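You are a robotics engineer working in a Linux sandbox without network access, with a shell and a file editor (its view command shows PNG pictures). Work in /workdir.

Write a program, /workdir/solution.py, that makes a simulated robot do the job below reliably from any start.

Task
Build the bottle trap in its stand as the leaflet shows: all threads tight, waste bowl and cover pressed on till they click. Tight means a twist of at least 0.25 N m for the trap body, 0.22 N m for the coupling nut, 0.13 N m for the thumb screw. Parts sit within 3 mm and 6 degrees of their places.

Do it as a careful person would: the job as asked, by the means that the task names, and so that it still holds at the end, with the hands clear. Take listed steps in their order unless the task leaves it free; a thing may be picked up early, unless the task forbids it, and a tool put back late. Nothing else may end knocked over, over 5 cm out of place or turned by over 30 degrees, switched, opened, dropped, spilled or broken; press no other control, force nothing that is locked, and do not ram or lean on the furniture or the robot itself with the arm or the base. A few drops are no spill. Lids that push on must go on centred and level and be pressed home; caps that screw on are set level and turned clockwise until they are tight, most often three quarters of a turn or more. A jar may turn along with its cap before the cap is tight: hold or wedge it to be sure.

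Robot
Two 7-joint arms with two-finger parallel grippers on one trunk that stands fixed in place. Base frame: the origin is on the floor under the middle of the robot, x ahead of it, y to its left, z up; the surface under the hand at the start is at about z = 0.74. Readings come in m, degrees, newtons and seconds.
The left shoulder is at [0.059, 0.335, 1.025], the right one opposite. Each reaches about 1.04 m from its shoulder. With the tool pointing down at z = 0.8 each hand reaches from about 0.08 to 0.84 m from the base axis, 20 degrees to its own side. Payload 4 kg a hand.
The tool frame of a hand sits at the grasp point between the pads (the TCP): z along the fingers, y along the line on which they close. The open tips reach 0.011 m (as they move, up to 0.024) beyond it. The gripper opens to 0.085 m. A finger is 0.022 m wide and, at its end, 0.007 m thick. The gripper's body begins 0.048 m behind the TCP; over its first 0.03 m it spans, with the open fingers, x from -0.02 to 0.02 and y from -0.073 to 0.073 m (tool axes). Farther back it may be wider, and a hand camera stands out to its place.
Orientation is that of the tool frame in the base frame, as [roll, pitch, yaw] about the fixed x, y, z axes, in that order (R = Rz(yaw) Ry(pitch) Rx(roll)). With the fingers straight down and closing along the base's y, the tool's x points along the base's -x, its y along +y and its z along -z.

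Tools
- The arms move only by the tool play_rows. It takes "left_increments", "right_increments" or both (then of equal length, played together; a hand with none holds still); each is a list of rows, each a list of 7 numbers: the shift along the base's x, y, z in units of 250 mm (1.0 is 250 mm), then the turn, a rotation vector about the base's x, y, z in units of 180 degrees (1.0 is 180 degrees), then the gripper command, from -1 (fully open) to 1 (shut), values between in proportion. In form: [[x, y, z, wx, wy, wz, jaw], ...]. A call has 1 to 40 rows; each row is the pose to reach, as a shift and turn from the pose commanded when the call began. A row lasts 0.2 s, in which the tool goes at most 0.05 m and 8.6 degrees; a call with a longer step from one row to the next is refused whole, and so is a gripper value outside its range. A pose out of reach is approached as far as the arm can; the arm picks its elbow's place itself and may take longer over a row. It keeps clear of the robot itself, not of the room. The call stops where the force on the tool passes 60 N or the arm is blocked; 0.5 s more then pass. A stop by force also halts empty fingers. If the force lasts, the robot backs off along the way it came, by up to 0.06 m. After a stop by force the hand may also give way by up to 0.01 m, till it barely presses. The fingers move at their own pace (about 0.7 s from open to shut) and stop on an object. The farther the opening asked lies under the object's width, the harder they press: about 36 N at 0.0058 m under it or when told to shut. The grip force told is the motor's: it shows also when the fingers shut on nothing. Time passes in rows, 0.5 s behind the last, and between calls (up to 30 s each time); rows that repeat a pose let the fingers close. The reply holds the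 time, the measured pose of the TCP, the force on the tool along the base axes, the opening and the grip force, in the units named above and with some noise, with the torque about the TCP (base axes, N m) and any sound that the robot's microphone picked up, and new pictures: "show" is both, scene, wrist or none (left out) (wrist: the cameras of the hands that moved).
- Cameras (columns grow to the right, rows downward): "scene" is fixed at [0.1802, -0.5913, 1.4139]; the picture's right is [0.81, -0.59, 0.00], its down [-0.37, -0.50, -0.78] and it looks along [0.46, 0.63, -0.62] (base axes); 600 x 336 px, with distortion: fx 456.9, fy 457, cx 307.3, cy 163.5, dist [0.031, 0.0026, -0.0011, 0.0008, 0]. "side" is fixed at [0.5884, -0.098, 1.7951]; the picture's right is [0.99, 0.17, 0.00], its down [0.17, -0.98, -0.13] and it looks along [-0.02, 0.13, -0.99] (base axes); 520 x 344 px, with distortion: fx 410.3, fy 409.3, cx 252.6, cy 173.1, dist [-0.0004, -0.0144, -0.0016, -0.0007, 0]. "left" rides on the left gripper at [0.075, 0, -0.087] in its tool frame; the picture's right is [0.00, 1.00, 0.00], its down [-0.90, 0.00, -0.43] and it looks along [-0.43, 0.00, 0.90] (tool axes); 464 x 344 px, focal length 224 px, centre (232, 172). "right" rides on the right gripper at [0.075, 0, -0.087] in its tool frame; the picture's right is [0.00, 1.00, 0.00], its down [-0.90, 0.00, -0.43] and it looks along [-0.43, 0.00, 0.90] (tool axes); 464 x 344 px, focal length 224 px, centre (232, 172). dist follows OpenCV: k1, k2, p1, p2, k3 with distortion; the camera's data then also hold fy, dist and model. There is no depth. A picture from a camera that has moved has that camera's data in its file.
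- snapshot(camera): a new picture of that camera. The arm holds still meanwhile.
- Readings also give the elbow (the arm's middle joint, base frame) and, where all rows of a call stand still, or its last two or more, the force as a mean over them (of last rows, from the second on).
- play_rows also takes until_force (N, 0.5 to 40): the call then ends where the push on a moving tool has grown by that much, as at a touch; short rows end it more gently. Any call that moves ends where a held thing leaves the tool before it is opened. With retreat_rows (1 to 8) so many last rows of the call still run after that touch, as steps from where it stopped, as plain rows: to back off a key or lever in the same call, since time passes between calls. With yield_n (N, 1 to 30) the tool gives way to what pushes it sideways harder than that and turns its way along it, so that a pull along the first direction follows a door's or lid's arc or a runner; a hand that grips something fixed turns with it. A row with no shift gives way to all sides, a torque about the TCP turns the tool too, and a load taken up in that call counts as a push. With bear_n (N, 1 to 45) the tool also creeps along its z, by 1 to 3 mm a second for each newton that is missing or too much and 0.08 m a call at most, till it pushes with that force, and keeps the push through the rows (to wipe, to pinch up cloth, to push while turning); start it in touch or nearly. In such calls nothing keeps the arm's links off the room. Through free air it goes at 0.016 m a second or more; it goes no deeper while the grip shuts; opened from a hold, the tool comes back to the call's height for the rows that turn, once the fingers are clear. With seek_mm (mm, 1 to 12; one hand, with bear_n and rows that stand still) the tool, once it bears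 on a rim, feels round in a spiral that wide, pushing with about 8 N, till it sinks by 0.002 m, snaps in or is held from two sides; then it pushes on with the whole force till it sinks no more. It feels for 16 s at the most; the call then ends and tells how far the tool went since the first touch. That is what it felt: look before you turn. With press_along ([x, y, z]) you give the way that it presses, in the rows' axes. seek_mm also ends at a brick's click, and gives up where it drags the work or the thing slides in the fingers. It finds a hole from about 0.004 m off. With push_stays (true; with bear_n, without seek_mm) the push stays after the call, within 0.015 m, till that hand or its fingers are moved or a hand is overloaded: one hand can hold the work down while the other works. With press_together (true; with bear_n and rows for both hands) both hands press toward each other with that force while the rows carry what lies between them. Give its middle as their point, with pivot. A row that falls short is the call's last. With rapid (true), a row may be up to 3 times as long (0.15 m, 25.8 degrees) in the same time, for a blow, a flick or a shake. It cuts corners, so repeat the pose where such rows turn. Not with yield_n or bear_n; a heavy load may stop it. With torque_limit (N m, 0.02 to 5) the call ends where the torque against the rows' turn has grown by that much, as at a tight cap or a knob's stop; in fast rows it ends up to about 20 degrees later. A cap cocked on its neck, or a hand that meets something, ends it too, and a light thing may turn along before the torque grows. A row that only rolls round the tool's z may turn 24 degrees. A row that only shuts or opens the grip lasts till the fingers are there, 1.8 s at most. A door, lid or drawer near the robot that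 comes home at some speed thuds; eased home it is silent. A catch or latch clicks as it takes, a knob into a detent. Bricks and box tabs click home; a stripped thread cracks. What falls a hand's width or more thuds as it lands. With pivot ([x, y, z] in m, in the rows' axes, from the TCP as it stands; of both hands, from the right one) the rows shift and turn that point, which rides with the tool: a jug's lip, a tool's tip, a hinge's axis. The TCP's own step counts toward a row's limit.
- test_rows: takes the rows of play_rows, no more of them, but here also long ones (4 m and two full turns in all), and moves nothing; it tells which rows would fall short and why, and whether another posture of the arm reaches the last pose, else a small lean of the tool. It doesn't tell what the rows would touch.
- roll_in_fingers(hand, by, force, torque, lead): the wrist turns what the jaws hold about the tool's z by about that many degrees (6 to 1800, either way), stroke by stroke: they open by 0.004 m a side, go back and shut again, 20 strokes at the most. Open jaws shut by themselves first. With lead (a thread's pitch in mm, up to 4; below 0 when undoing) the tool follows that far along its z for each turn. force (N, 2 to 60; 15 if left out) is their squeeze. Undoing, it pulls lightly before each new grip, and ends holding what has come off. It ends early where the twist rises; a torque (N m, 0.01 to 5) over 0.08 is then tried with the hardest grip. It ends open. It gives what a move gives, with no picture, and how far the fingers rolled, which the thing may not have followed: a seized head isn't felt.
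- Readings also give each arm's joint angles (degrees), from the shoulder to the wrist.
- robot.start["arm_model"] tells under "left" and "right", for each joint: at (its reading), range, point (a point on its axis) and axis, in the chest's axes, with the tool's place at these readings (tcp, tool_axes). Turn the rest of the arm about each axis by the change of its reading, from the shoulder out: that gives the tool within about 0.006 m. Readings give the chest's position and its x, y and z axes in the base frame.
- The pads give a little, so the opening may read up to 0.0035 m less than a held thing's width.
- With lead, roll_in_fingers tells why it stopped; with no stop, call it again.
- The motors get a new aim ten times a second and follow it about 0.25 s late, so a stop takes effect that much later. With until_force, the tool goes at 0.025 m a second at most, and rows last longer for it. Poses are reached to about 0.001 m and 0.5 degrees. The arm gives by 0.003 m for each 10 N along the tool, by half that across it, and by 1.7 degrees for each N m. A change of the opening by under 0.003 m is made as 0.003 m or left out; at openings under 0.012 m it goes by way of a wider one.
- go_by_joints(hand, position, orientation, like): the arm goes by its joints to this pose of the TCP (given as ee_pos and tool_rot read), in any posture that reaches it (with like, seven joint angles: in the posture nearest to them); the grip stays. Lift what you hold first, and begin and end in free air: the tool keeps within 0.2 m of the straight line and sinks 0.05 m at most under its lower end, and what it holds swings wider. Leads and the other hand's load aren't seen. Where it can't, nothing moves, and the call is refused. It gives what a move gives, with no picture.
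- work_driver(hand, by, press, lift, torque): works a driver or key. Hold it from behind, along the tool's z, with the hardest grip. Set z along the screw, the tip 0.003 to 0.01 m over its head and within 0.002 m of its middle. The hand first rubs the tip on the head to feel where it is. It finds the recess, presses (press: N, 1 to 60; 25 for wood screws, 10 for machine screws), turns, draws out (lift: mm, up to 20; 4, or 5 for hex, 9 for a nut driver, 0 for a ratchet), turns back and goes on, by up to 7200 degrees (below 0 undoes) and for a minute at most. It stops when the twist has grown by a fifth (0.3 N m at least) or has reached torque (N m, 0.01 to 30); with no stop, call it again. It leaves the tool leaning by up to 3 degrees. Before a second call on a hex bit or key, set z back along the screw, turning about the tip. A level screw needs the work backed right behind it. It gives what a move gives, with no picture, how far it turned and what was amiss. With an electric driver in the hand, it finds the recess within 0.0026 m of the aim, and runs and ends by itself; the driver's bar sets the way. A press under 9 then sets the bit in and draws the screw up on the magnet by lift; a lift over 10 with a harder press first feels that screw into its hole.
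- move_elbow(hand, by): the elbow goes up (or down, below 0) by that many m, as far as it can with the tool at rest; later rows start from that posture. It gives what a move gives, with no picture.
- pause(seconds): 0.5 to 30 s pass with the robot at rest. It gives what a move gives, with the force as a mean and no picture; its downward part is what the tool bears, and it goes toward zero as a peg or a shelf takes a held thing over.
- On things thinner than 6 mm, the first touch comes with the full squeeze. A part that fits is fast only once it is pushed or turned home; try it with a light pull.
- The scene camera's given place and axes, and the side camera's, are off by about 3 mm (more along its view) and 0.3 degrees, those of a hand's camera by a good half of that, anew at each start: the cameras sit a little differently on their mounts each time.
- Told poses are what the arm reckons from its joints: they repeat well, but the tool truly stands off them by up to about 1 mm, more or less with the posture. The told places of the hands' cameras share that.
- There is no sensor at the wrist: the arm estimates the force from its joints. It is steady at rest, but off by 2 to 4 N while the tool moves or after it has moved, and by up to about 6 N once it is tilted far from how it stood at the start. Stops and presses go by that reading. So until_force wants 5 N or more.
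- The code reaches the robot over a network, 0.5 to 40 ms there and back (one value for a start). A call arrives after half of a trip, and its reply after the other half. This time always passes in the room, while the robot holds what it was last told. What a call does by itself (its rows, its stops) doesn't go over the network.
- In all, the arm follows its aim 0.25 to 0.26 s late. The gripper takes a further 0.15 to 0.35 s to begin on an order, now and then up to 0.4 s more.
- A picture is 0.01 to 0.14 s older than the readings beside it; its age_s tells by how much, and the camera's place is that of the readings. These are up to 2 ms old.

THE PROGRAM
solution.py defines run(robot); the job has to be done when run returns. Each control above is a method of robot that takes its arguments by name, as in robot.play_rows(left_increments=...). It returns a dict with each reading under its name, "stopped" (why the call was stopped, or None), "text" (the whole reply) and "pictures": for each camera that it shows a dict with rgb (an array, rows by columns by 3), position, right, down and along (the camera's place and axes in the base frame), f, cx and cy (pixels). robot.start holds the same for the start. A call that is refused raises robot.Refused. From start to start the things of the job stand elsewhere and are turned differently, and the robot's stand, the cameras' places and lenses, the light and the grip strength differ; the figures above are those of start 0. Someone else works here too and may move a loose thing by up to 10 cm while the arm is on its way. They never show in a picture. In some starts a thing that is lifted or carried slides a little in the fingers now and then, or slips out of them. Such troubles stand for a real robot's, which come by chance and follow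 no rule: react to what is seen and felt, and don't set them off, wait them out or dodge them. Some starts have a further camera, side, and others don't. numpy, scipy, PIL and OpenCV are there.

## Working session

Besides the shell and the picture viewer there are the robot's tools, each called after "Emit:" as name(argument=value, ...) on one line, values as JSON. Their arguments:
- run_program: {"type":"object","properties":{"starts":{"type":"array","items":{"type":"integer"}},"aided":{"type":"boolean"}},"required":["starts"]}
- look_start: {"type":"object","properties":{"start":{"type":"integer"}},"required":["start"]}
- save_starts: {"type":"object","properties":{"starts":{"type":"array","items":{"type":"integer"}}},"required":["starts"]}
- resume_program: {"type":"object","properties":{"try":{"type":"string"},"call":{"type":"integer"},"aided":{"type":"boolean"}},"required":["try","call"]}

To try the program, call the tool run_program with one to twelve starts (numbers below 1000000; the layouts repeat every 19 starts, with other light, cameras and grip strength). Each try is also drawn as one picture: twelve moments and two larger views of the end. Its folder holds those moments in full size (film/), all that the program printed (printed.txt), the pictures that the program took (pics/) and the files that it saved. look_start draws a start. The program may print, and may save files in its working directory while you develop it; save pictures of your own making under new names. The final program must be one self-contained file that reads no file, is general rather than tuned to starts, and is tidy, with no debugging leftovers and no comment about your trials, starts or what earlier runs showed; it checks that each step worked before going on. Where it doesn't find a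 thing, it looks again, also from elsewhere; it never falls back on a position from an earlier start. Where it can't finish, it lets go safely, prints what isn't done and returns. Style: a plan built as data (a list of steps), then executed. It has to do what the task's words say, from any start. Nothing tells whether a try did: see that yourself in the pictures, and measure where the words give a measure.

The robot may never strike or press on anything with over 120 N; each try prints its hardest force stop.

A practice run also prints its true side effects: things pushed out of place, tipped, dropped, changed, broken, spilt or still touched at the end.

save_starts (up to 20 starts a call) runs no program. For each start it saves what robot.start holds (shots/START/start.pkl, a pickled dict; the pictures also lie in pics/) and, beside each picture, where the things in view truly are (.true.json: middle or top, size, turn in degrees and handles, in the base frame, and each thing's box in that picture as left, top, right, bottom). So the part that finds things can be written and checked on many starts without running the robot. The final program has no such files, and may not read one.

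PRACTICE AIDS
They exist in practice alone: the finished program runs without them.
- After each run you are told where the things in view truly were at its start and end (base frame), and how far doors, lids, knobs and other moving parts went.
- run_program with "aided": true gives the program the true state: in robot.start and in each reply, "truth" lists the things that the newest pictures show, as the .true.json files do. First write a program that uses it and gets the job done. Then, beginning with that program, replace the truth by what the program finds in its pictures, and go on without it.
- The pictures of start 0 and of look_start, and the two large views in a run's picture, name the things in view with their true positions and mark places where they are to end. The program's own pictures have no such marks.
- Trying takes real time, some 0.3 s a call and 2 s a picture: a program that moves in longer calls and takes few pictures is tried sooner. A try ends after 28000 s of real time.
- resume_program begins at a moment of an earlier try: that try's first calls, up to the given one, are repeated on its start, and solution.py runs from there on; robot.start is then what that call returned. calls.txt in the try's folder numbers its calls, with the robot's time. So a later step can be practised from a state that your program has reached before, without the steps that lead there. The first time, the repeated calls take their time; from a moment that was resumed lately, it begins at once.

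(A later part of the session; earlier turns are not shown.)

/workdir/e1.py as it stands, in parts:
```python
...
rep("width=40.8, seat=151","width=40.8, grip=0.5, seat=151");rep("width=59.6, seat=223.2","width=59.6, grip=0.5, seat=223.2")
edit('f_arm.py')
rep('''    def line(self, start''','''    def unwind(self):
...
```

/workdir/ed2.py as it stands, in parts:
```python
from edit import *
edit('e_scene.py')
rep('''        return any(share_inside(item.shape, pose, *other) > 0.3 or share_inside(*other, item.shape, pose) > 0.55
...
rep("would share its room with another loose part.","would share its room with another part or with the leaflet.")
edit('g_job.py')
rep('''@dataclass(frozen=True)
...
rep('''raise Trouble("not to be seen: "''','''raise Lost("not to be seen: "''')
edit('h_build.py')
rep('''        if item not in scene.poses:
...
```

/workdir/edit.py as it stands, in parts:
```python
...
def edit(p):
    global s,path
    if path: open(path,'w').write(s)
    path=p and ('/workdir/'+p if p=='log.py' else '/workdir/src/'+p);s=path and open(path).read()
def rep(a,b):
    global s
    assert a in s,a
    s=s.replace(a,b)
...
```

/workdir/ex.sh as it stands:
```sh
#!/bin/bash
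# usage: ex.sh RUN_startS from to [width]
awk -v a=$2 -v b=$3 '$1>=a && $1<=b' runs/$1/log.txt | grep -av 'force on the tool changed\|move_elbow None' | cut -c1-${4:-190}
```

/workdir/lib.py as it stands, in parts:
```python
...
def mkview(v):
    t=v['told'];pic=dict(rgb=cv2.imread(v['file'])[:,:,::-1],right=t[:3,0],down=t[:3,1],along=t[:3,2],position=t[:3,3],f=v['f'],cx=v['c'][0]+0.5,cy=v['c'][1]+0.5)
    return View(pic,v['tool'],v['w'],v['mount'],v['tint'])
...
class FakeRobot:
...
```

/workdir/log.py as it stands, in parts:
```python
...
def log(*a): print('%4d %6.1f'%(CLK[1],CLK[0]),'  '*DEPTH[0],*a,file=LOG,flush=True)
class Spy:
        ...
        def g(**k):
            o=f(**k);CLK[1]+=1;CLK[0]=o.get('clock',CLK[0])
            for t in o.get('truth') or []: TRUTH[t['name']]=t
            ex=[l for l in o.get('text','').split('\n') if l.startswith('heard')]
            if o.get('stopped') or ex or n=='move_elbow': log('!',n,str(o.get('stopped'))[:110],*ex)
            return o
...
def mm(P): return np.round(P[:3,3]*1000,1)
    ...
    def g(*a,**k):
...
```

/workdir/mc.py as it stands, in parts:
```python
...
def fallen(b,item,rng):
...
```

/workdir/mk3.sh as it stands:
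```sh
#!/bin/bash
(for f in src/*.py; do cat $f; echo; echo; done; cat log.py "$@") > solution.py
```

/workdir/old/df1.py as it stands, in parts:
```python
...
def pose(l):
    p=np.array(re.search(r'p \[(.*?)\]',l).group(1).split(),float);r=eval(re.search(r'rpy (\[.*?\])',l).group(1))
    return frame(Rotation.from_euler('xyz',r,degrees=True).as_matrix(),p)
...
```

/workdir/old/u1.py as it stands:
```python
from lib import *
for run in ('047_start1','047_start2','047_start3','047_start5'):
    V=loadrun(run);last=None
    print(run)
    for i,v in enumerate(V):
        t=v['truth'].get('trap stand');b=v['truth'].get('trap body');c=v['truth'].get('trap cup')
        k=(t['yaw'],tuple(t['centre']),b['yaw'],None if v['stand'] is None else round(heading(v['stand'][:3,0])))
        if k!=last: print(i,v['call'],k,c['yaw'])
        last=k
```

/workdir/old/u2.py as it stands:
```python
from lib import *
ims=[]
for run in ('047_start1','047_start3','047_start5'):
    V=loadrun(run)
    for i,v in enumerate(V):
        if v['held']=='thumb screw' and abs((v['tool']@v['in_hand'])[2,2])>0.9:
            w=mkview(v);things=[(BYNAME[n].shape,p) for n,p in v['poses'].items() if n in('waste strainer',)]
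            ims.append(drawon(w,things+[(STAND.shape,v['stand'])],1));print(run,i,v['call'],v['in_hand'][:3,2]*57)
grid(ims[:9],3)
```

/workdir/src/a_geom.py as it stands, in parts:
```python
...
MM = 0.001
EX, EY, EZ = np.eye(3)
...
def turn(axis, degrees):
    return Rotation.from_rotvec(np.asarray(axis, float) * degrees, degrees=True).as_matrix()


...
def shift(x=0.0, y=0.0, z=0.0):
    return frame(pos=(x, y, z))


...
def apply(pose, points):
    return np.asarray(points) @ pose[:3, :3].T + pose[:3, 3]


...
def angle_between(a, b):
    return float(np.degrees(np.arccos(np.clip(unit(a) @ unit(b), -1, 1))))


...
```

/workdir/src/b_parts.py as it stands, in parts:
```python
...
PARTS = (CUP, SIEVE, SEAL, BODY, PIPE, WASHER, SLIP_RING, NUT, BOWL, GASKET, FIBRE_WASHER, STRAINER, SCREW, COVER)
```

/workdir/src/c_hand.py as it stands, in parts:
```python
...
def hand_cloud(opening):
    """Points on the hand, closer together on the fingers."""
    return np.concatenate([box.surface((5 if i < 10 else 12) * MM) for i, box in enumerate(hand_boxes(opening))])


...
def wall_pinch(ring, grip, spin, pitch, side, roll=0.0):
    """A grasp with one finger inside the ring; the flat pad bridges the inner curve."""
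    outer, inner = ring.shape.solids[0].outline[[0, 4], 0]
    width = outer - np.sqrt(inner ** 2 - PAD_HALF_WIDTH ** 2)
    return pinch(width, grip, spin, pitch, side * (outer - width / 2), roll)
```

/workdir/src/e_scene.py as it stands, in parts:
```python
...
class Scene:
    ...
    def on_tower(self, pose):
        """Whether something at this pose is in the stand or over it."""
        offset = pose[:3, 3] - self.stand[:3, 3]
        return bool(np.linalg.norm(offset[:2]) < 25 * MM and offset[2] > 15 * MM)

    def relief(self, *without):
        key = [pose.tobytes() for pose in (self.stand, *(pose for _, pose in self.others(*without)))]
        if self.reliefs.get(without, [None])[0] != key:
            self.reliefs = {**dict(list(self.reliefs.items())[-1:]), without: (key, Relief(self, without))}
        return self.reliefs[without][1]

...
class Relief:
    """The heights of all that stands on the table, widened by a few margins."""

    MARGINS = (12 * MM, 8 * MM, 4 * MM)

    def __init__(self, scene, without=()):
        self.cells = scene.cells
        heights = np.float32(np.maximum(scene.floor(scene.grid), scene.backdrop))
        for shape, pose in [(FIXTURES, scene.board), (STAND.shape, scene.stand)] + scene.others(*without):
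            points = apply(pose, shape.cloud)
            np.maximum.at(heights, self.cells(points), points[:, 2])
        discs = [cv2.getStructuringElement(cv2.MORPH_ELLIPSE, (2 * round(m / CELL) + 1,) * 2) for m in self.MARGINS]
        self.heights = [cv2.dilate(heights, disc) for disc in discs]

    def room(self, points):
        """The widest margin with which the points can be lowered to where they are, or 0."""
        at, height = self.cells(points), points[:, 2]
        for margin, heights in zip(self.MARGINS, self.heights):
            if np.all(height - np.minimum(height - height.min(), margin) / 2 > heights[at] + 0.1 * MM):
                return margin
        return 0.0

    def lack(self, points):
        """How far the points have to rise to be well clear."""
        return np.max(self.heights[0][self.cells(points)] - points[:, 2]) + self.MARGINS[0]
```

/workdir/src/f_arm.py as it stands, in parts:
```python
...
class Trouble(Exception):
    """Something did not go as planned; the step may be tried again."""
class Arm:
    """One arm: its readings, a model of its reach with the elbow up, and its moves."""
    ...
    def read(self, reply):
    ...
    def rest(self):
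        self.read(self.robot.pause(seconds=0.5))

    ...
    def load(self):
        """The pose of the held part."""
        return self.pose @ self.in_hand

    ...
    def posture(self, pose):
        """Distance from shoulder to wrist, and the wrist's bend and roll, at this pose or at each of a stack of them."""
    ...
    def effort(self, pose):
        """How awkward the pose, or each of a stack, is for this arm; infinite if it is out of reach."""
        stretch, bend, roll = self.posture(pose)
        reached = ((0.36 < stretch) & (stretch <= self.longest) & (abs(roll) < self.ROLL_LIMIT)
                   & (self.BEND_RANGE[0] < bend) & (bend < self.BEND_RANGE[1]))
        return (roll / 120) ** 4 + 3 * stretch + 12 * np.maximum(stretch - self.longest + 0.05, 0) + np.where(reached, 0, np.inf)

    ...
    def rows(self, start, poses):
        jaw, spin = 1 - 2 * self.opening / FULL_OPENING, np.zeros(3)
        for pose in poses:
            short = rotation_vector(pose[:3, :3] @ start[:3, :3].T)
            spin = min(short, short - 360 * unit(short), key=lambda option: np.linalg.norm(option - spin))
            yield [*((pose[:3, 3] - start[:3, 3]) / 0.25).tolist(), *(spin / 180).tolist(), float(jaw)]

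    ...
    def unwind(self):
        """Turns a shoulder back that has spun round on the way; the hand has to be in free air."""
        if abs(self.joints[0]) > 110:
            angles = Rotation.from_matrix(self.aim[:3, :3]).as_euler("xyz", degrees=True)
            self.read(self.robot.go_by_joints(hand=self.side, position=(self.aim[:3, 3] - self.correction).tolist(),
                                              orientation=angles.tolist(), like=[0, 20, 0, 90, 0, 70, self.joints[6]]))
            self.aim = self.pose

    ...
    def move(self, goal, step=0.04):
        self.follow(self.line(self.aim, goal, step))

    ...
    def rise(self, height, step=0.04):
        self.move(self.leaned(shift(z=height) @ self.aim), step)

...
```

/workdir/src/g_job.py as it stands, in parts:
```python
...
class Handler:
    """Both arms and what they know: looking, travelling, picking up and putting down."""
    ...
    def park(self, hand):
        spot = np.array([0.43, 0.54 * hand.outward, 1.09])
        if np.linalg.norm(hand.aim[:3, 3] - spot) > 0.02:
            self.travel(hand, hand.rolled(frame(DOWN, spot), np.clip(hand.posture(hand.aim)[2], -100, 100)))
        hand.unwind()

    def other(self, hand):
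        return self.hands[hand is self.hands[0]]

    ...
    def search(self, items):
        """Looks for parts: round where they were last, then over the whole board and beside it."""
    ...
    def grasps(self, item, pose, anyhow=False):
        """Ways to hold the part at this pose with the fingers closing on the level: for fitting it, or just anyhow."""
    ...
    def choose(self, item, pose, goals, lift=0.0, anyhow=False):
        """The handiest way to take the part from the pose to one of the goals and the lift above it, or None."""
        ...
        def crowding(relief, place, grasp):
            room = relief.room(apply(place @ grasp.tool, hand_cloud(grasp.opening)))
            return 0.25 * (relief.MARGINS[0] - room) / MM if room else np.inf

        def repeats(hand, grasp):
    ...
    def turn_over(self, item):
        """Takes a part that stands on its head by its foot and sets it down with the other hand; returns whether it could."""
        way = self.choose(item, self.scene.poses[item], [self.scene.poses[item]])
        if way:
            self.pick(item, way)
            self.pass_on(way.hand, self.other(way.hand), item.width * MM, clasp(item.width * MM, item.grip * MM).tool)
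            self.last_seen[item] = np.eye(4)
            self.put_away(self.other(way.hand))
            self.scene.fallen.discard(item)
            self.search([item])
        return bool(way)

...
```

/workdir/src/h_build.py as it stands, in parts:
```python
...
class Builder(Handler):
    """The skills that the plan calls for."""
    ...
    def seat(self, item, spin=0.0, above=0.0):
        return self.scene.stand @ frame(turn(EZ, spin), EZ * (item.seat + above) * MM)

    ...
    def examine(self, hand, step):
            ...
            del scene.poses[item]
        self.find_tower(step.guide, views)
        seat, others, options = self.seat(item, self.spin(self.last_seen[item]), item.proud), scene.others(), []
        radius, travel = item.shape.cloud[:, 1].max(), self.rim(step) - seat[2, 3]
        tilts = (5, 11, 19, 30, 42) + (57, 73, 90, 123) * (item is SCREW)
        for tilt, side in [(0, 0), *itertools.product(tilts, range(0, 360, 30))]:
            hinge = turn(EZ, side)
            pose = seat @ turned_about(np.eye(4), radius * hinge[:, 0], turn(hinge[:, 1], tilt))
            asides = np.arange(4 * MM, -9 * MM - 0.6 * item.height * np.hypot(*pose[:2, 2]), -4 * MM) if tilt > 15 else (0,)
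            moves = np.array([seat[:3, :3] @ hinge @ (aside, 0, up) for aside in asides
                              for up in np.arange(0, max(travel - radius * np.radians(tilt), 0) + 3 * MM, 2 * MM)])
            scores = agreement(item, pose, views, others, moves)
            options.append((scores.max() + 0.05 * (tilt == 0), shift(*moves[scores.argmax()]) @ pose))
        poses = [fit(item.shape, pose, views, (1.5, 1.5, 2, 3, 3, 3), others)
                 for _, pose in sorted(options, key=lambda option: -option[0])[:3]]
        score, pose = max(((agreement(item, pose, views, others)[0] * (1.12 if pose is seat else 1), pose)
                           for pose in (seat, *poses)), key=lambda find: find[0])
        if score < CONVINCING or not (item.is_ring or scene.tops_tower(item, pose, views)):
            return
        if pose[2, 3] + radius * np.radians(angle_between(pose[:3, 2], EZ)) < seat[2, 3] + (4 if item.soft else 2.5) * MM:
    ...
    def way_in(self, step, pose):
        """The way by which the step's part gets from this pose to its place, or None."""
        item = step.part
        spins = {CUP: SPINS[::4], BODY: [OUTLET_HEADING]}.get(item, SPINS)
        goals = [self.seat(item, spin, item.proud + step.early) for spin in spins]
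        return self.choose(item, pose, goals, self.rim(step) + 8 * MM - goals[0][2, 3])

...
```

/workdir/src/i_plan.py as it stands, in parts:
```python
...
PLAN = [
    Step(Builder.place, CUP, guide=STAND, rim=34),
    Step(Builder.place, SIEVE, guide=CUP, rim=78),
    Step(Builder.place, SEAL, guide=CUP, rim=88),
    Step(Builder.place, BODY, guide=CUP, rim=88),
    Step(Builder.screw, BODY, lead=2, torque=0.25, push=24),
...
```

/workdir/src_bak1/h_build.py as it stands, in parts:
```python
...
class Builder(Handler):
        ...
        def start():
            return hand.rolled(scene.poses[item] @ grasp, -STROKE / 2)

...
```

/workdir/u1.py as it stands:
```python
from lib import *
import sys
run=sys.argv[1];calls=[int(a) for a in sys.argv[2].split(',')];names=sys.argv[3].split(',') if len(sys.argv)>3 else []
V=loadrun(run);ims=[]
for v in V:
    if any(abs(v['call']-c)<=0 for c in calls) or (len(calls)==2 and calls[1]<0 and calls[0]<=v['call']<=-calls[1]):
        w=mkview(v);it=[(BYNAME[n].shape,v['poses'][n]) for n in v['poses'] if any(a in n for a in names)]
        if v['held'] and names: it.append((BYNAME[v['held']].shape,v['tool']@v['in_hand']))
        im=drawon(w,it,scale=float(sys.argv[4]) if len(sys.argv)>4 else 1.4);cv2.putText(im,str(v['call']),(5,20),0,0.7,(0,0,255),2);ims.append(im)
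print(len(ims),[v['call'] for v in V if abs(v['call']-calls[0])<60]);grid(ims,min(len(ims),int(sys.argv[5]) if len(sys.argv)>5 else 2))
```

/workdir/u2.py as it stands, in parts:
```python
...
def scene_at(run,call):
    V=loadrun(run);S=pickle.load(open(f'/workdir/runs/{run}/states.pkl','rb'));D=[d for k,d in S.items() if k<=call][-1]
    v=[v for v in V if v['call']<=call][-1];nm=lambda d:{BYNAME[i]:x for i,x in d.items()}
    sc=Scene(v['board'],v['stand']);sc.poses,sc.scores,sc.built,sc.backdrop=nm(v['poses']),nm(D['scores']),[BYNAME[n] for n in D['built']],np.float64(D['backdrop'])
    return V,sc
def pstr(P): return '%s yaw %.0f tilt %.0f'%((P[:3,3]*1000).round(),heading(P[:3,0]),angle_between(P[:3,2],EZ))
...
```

```bash
cd /workdir && cat u14.py; python u1.py 065_start87 1015,-1030 none 1.4 3; python u14.py 065_start87:1030
```

```text
from u13 import *
import lib
for a in sys.argv[1:]:
  run,_,calls=a.partition(':')
  for call,l,b,st,views,T in cases(run):
    if calls and str(call) not in calls.split(','): continue
    if not calls and st.part.is_ring and 'True' in l: continue
    b.withdraw=lambda h:None;b.look_at_tower=lambda h,z:views;got=[]
    _a=lib.agreement
    def ag(it,P,v,o=(),m=np.zeros((1,3))):
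        r=_a(it,P,v,o,m)
        if len(m)==1 and it is st.part: got.append(r[0])
        return r
    lib.agreement=ag
    try: b.examine(b.hands[0],st)
    except Trouble as e: print(e)
    lib.agreement=_a;t=T[st.part.name];it=st.part
    print(run,call,it.name,'built' if it in b.scene.built else pstr(b.scene.poses[it]) if it in b.scene.poses else 'absent',np.round(got[-4:],2),'TRUE',t['centre'],t['tilt'],flush=True)
3 [962, 965, 987, 990, 1010, 1022, 1026, 1030, 1033, 1036, 1039, 1043, 1047, 1050, 1053, 1057, 1062, 1065, 1068, 1072]
065_start87 1030 waste gasket absent [0.14 0.31 0.29 0.29] TRUE [0.633, -0.058, 0.98] 24
```

View /workdir/v/a.png

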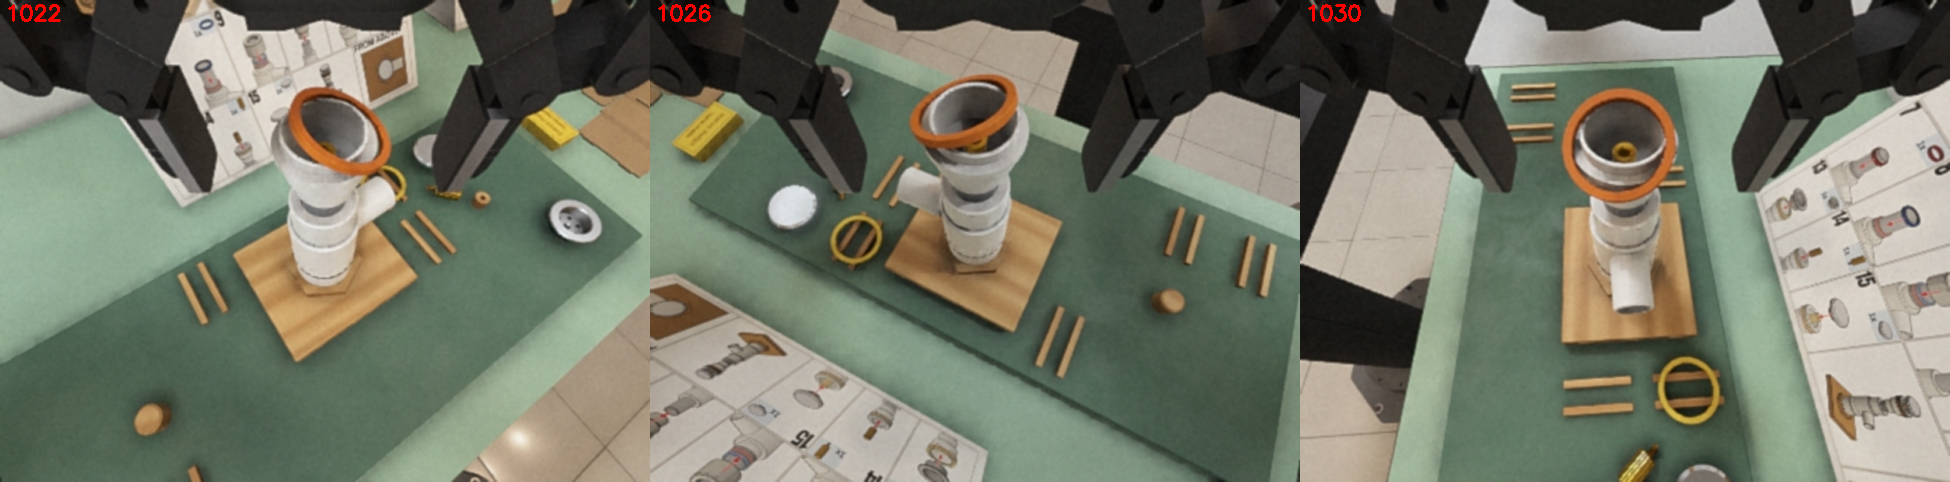

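```bash
cd /workdir && python u1.py 065_start88 977,-990 gasket,fibre 1.5 2; ./ex.sh 065_start88 876 962 250
```

```text
4 [919, 922, 925, 928, 932, 940, 944, 968, 972, 976, 980, 983, 986, 990, 993, 996, 999, 1003, 1007, 1010, 1030]
 876 1194.0    search: [('waste gasket', '[ 625.8 -134.6  766.6] yaw 2.2 tilt 11.1', 'TRUE [ 626. -133.] yaw 104.0 tilt 11 z [0.76, 0.777]')]
 876 1194.0    pick waste gasket right pitch 0 w 8 cost 5.0 posture [  0.55  38.07 -25.26] -> [  0.71  94.94 -58.4 ]
 880 1208.4      confirm: 0.61/0.77 [ 625.3 -134.6  766.6] yaw 2.2 tilt 11.1 TRUE [ 626. -133.] yaw 104.0 tilt 11 z [0.76, 0.777]
 883 1211.3      confirm: 0.81/0.77 [ 625.5 -135.   766.7] yaw 2.2 tilt 11.1 TRUE [ 626. -133.] yaw 104.0 tilt 11 z [0.76, 0.777]
 899 1224.1      grip: r [ 640.1 -152.9  796.1] F[ 0.2 -0.9  1.5] T[ 0.07 -0.08  0.13] w 6.8 g 29
 900 1225.2      ! play_rows stopped in row 4 (right hand): the held thing left the tool; the commanded pose is now the measured one
 900 1225.2      SHORT r [ 639.5 -153.   822. ] F[-1.1  0.3 -1. ] T[-0.01 -0.31  0.  ] w 0.0 g 22 near 3 4 [ 639.5 -153.2  825. ] gap [3.08 0.42] posture [  0.56  41.85 -25.76] last [ 639.5 -153.2  825. ] [  0.56  41.85 -25.76] q [23.2 45.4  8.6 83.3
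 900 1225.2  recover #### Trouble('the waste gasket has left the fingers')
 902 1227.3    let_go  part [ 625.1 -135.3  792.5] yaw 2.2 tilt 11.1
 919 1253.8      find_tower: shown 0.61 stand 0.82 yaw -0.4/-91.0 | waste bowl 0.51 [586.7  -0.5 934. ] yaw -0.4 tilt 0.0 TRUE [586.   1.] yaw 11.0 tilt 0 z [0.934, 0.982]
 919 1253.8    examine: False 0.01/0.77 ABSENT TRUE [ 618. -128.] yaw 105.0 tilt 17 z [0.754, 0.78]
 919 1253.8  place ==== waste gasket
 919 1253.8    search ['waste gasket']
 932 1271.5    search: [('waste gasket', '[ 618.2 -129.1  767. ] yaw 2.6 tilt 16.4', 'TRUE [ 618. -128.] yaw 105.0 tilt 17 z [0.754, 0.78]')]
 932 1271.5    pick waste gasket left pitch 0 w 8 cost 7.3 posture [ 0.68 56.37 68.8 ] -> [ 0.71 95.03 59.11]
 940 1299.2      confirm: 0.61/0.77 [ 618.4 -128.1  766.9] yaw 2.4 tilt 16.4 TRUE [ 618. -128.] yaw 105.0 tilt 17 z [0.754, 0.78]
 944 1303.4      confirm: 0.78/0.77 [ 618.5 -128.2  766.8] yaw 3.3 tilt 16.4 TRUE [ 618. -128.] yaw 105.0 tilt 17 z [0.754, 0.78]
 958 1315.0  recover #### Trouble('the fingers missed the waste gasket')
```

View /workdir/v/a.png

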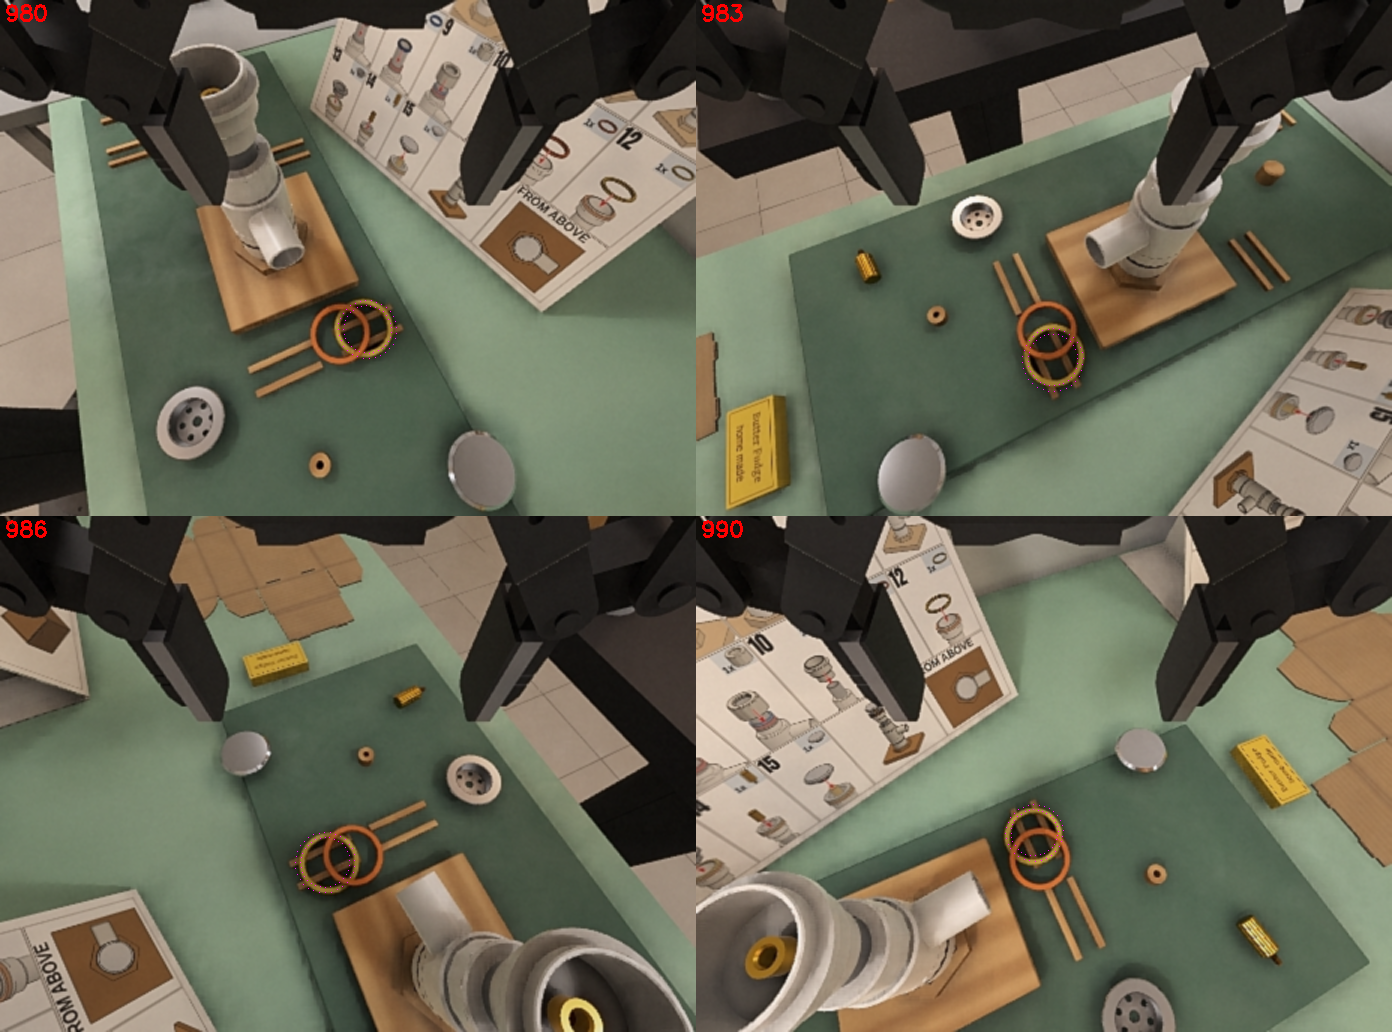

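```bash
cd /workdir && cat > u15.py <<'E'
from mc import *
from u2 import scene_at,pstr
run,a,b_,name=sys.argv[1],int(sys.argv[2]),int(sys.argv[3]),sys.argv[4];it=[p for p in PARTS if name in p.name][0]
S=pickle.load(open(f'/workdir/runs/{run}/states.pkl','rb'));D=[d for k,d in S.items() if k<=b_][-1]
V,sc=scene_at(run,b_);sc.fallen.add(it);print(sc.search([it],[mkview(v) for v in V if a<=v['call']<=b_]))
b=Builder(FakeRobot(D['start']));b.scene=sc;st=PLAN[D['step']];P=sc.poses[it];print(pstr(P))
R=sc.relief(it)
for n in (0,2):
  b.used_grips=[(it,b.hands[0],wall_pinch(it,0,0,0,1))]*n
  for anyhow in (False,True):
    G=b.grasps(it,P,anyhow);ok=[g for g in G if R.room(apply(P@g.tool,hand_cloud(g.opening)))]
    print(n,anyhow,len(G),'room',len(ok),'reach',[sum(np.isfinite(h.effort(P@g.tool)) for g in ok) for h in b.hands], bool(b.choose(it,P,[P],anyhow=anyhow)))
  print(b.way_in(st,P))
E
python u15.py 065_start88 977 990 gasket | cut -c1-200
```

```text
[]
[ 613. -123.  763.] yaw 0 tilt 0
0 False 432 room 0 reach [0, 0] False
0 True 1440 room 0 reach [0, 0] False
None
2 False 432 room 0 reach [0, 0] False
2 True 1440 room 0 reach [0, 0] False
None
```

```bash
cd /workdir && cat > /tmp/e5.py <<'E'
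from edit import *
edit('e_scene.py')
rep('''MARGINS = (12 * MM, 8 * MM, 4 * MM)''','''MARGINS = (12 * MM, 8 * MM, 4 * MM, 2 * MM)''')
edit('g_job.py')
rep('''            return 0.25 * (relief.MARGINS[0] - room) / MM if room else np.inf
''','''            if room < 3 * MM:
                return 9.0 if room and item in scene.fallen else np.inf
            return 0.25 * (relief.MARGINS[0] - room) / MM
''')
rep('''            self.last_seen[item] = np.eye(4)
''','''            self.last_seen[item] = np.eye(4)
            self.park(self.other(way.hand))
''')
edit('f_arm.py')
rep('''"""Turns a shoulder back that has spun round on the way; the hand has to be in free air."""
        if abs(self.joints[0]) > 110:
''','''"""Turns a shoulder or a wrist back that has spun round on the way; the hand has to be in free air."""
        if abs(self.joints[0]) > 110 or self.joints[5] < 0:
''')
rep('''            self.read(self.robot.go_by_joints(hand=self.side, position=(self.aim[:3, 3] - self.correction).tolist(),
                                              orientation=angles.tolist(), like=[0, 20, 0, 90, 0, 70, self.joints[6]]))
''','''            like = [0, 20, 0, 90, 0, 70, float(self.roll_sign * self.posture(self.aim)[2])]
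            self.read(self.robot.go_by_joints(hand=self.side, position=(self.aim[:3, 3] - self.correction).tolist(),
                                              orientation=angles.tolist(), like=like))
''')
edit('h_build.py')
rep('''            asides = np.arange(4 * MM, -9 * MM - 0.6 * item.height * np.hypot(*pose[:2, 2]), -4 * MM) if tilt > 15 else (0,)
            moves = np.array([seat[:3, :3] @ hinge @ (aside, 0, up) for aside in asides
                              for up in np.arange(0, max(travel - radius * np.radians(tilt), 0) + 3 * MM, 2 * MM)])
''','''            overhang = 12 * MM * (item.is_ring and tilt > 5)
            asides = np.arange(4 * MM + overhang, -9 * MM - 0.6 * item.height * np.hypot(*pose[:2, 2]), -4 * MM)
            ups = np.arange(-overhang, max(travel - radius * np.radians(tilt), 0) + 3 * MM, 2 * MM)
            moves = np.array([seat[:3, :3] @ hinge @ (aside, 0, up) for aside in asides if tilt > 15 or overhang for up in ups]
                             or ups[:, None] * EZ)
''')
edit(None)
E
grep -n "asides" -B3 -A5 src/h_build.py | head -30; cat u13.py; python - <<'E'
import pickle,numpy as np
from lib import *
s=pickle.load(open('/workdir/shots/0/start.pkl','rb'))
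for side in('left','right'):
    h=Arm(FakeRobot(s),side);print(h.roll_sign,h.posture(h.aim),h.joints)
E
```

```text
92-        for tilt, side in [(0, 0), *itertools.product(tilts, range(0, 360, 30))]:
93-            hinge = turn(EZ, side)
94-            pose = seat @ turned_about(np.eye(4), radius * hinge[:, 0], turn(hinge[:, 1], tilt))
95:            asides = np.arange(4 * MM, -9 * MM - 0.6 * item.height * np.hypot(*pose[:2, 2]), -4 * MM) if tilt > 15 else (0,)
96:            moves = np.array([seat[:3, :3] @ hinge @ (aside, 0, up) for aside in asides
97-                              for up in np.arange(0, max(travel - radius * np.radians(tilt), 0) + 3 * MM, 2 * MM)])
98-            scores = agreement(item, pose, views, others, moves)
99-            options.append((scores.max() + 0.05 * (tilt == 0), shift(*moves[scores.argmax()]) @ pose))
100-        poses = [fit(item.shape, pose, views, (1.5, 1.5, 2, 3, 3, 3), others)
101-                 for _, pose in sorted(options, key=lambda option: -option[0])[:3]]
from mc import *
import re,glob
from u2 import pstr
ORDER=list(PARTS)
def cases(run):
    d=f'/workdir/runs/{run}/';V=loadrun(run);S=pickle.load(open(d+'states.pkl','rb'))
    for l in open(d+'log.txt'):
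        if ' examine: ' not in l: continue
        call=int(l.split()[0]);D=[s for k,s in S.items() if k<call][-1];st=PLAN[D['step']];vs=[v for v in V if v['call']<=call][-3:];v=vs[-1]
        b=Builder(FakeRobot(D['start']));nm=lambda d:{BYNAME[i]:x for i,x in d.items()}
        sc=b.scene=Scene(v['board'],v['stand']);sc.poses,sc.scores,sc.built=nm(v['poses']),nm(D['scores']),ORDER[:ORDER.index(st.part)];sc.poses.pop(st.part,None);b.last_seen=nm(D['last']);b.last_seen.setdefault(st.part,np.eye(4))
        yield call,l,b,st,[mkview(x) for x in vs],v['truth']
def gain(sc,item,pose,views,toll=0.3):
    top=[(p.shape,sc.poses[p]) for p in sc.built[-4:]] or [(STAND.shape,sc.stand)];me=(item.shape,pose);g=0;n=0
    for v in views:
        g+=v.clarity(*me,top,toll=toll)[0];n+=len(v.outline(*me,top)[0])
        for t in top:
            rest=[x for x in top if x is not t];g+=v.clarity(*t,rest+[me],toll=toll)[0]-v.clarity(*t,rest,toll=toll)[0]
    return g/n
if __name__=='__main__':
  for run in sys.argv[1:]:
    for call,l,b,st,views,T in cases(run):
        sc=b.scene
        try: b.find_tower(st.guide,views)
        except Trouble: continue
        t=T[st.part.name];there=np.linalg.norm(np.array(t['centre'][:2])-sc.stand[:2,3])<(0.025 if st.part is BODY else 0.004) and t['tilt']<4
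        def rec(kind,it,spin=0):
            P=b.seat(it,spin,it.proud);print(kind,it.name.replace(' ','_'),'%.2f %.2f %.2f'%(agreement(it,P,views,sc.others(it))[0],sc.scores[it],gain(sc,it,P,views)),run,call,flush=True)
        if there or np.linalg.norm(np.array(t['centre'][:2])-sc.stand[:2,3])>0.05: rec('IN' if there else 'OUT',st.part,OUTLET_HEADING)
        if there:
            sc.poses[st.part]=b.seat(st.part,0,st.part.proud*0);sc.built.append(st.part);nx=ORDER[(ORDER.index(st.part)+1)%14]
            if nx is not CUP: rec('OUT',nx,OUTLET_HEADING)
        elif st.part is not CUP and np.linalg.norm(np.array(t['centre'][:2])-sc.stand[:2,3])>0.05:
            pv=sc.built.pop();P=sc.poses[pv];print('IN',pv.name.replace(' ','_'),'%.2f %.2f %.2f'%(agreement(pv,P,views,sc.others(pv))[0],sc.scores[pv],gain(sc,pv,P,views)),run,call,flush=True)
1.0 (np.float64(0.5719646413543517), np.float64(80.1667476786345), np.float64(164.0050447233056)) [ -8.8  25.1 -38.   78.3  15.4  81.7 151.3]
-1.0 (np.float64(0.5737512262669507), np.float64(86.4060225411692), np.float64(-152.82142900755113)) [ -0.5  18.8 -38.8  77.8  11.6  87.4 142.7]
```

```bash
cd /workdir && python - <<'E'
s=open('/tmp/e5.py').read()
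i=s.index("edit('h_build.py')")
s=s[:i]+'''edit('h_build.py')
rep("""            asides = np.arange(4 * MM, -9 * MM - 0.6 * item.height * np.hypot(*pose[:2, 2]), -4 * MM) if tilt > 15 else (0,)
            moves = np.array([seat[:3, :3] @ hinge @ (aside, 0, up) for aside in asides
                              for up in np.arange(0, max(travel - radius * np.radians(tilt), 0) + 3 * MM, 2 * MM)])
""","""            overhang = 12 * MM * (item.is_ring and tilt > 15)
            asides = np.arange(4 * MM + overhang, -9 * MM - 0.6 * item.height * np.hypot(*pose[:2, 2]), -4 * MM) if tilt > 15 else (0,)
            moves = np.array([seat[:3, :3] @ hinge @ (aside, 0, up) for aside in asides
                              for up in np.arange(-overhang, max(travel - radius * np.radians(tilt), 0) + 3 * MM, 2 * MM)])
""")
rep("""        if pose[2, 3] + radius * np.radians(angle_between(pose[:3, 2], EZ)) < seat[2, 3] + (4 if item.soft else 2.5) * MM:
""","""        if abs((pose - seat)[2, 3]) + radius * np.radians(angle_between(pose[:3, 2], EZ)) < (4 if item.soft else 2.5) * MM:
""") if 0 else None
rep("""        if item.is_ring and scene.on_tower(scene.poses[item]):
""","""        if item.is_ring and np.linalg.norm((scene.poses[item] - scene.stand)[:2, 3]) < 6 * MM:
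""")
edit(None)
'''
open('/tmp/e5.py','w').write(s)
E
PYTHONPATH=. python /tmp/e5.py; python u15.py 065_start88 977 990 gasket | cut -c1-200; python u14.py 065_start87 065_start81 065_start88 | cut -c1-170
```

```text
[]
[ 613. -123.  763.] yaw 0 tilt 0
0 False 432 room 6 reach [np.int64(4), np.int64(6)] True
0 True 1440 room 0 reach [0, 0] False
Way(cost=np.float64(14.943899894453713), hand=<lib.Arm object at 0x7f8b377c82f0>, grasp=Grasp(tool=array([[-0.   , -1.   ,  0.   , -0.026],
       [-0.999,  0.   ,  0.052, -0.001],
       [-0.052,  0.   , -0.999,  0.026],
       [ 0.   ,  0.   ,  0.   ,  1.   ]]), width=np.float64(0.00766146826669219), cost=1.200941281735095), goal=array([[ 1.   ,  0.007,  0.   ,  0.586],
       [-0.007,  1.   ,  0.   , -0.   ],
       [ 0.   ,  0.   ,  1.   ,  0.974],
       [ 0.   ,  0.   ,  0.   ,  1.   ]]))
2 False 432 room 0 reach [0, 0] False
2 True 1440 room 0 reach [0, 0] False
None
065_start87 186 cup seal [635. -48. 829.] yaw -0 tilt 21 [0.31 0.66 0.57 0.55] TRUE [0.635, -0.049, 0.83] 21
065_start87 214 cup seal [635. -48. 823.] yaw -15 tilt 10 [0.45 0.68 0.7  0.69] TRUE [0.636, -0.048, 0.825] 10
065_start87 575 pipe washer [635. -49. 942.] yaw -0 tilt 10 [0.   0.78 0.83 0.83] TRUE [0.636, -0.049, 0.944] 11
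065_start87 651 slip ring absent [0.01 0.08 0.07 0.07] TRUE [0.641, 0.075, 0.762] 169
065_start87 706 slip ring absent [0.01 0.08 0.08 0.09] TRUE [0.632, 0.08, 0.758] 180
065_start87 826 coupling nut built [0.57 0.59 0.57 0.55] TRUE [0.636, -0.049, 0.907] 0
065_start87 1030 waste gasket [632. -57. 980.] yaw -1 tilt 20 [0.14 0.69 0.63 0.38] TRUE [0.633, -0.058, 0.98] 24
065_start87 1118 waste gasket [632. -57. 980.] yaw -1 tilt 20 [0.13 0.69 0.67 0.42] TRUE [0.633, -0.058, 0.98] 24
065_start81 157 hair sieve absent [0.   0.   0.03 0.02] TRUE [0.709, 0.282, 0.78] 0
065_start81 269 cup seal [635. -51. 829.] yaw -1 tilt 20 [0.34 0.68 0.63 0.55] TRUE [0.635, -0.05, 0.83] 20
065_start81 337 trap body absent [0.05 0.1  0.11 0.12] TRUE [0.759, -0.075, 0.778] 180
065_start88 95 trap cup built [0.67 0.71 0.59 0.61] TRUE [0.586, 0.001, 0.805] 0
065_start88 180 cup seal [586.   0. 828.] yaw -2 tilt 22 [0.32 0.65 0.65 0.58] TRUE [0.584, 0.0, 0.83] 22
065_start88 414 pipe washer absent [0.   0.   0.05 0.07] TRUE [0.568, 0.061, 0.779] 0
065_start88 487 pipe washer [586.   0. 948.] yaw -47 tilt 20 [0.01 0.84 0.71 0.84] TRUE [0.586, 0.002, 0.95] 21
065_start88 863 waste gasket absent [0.01 0.01 0.04 0.04] TRUE [0.626, -0.133, 0.769] 11
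065_start88 919 waste gasket absent [0.   0.01 0.04 0.04] TRUE [0.618, -0.128, 0.767] 17
065_start88 976 waste gasket absent [0.   0.   0.05 0.04] TRUE [0.613, -0.122, 0.769] 6
```

```bash
cd /workdir && cat > y6.py <<'E'
ATTEMPTS=9
import random
RNG=random.Random();DONE=set()
_line_up=Handler.line_up
def line_up(s,h,*a):
    r=_line_up(s,h,*a);it=h.held
    if it not in DONE:
        DONE.add(it)
        if RNG.random()<(0.6 if it.is_ring else 0.2):
            d=RNG.uniform(4,14)*MM*turn(EZ,RNG.uniform(0,360))[:,0];h.move(shift(*d)@shift(z=RNG.uniform(0,0.008))@h.aim)
            log('#### DROP',it.name,'foot',mm(h.load),'from tower %.0f'%(np.linalg.norm((h.load-s.scene.stand)[:2,3])*1000))
            h.opening=min(h.width+0.008,0.085);h.robot.play_rows(**{h.side+'_increments':list(h.rows(h.aim,[h.aim]*3))});h.opening=0
            h.rise(0.02) if 0 else None
            h.opening=min(h.width+0.008,0.085);h.rest();raise Trouble('the %s has left the fingers'%it.name)
    return r
Handler.line_up=line_up
E
./mk3.sh y6.py && python -c "import solution"
```

```text
(no output)
```

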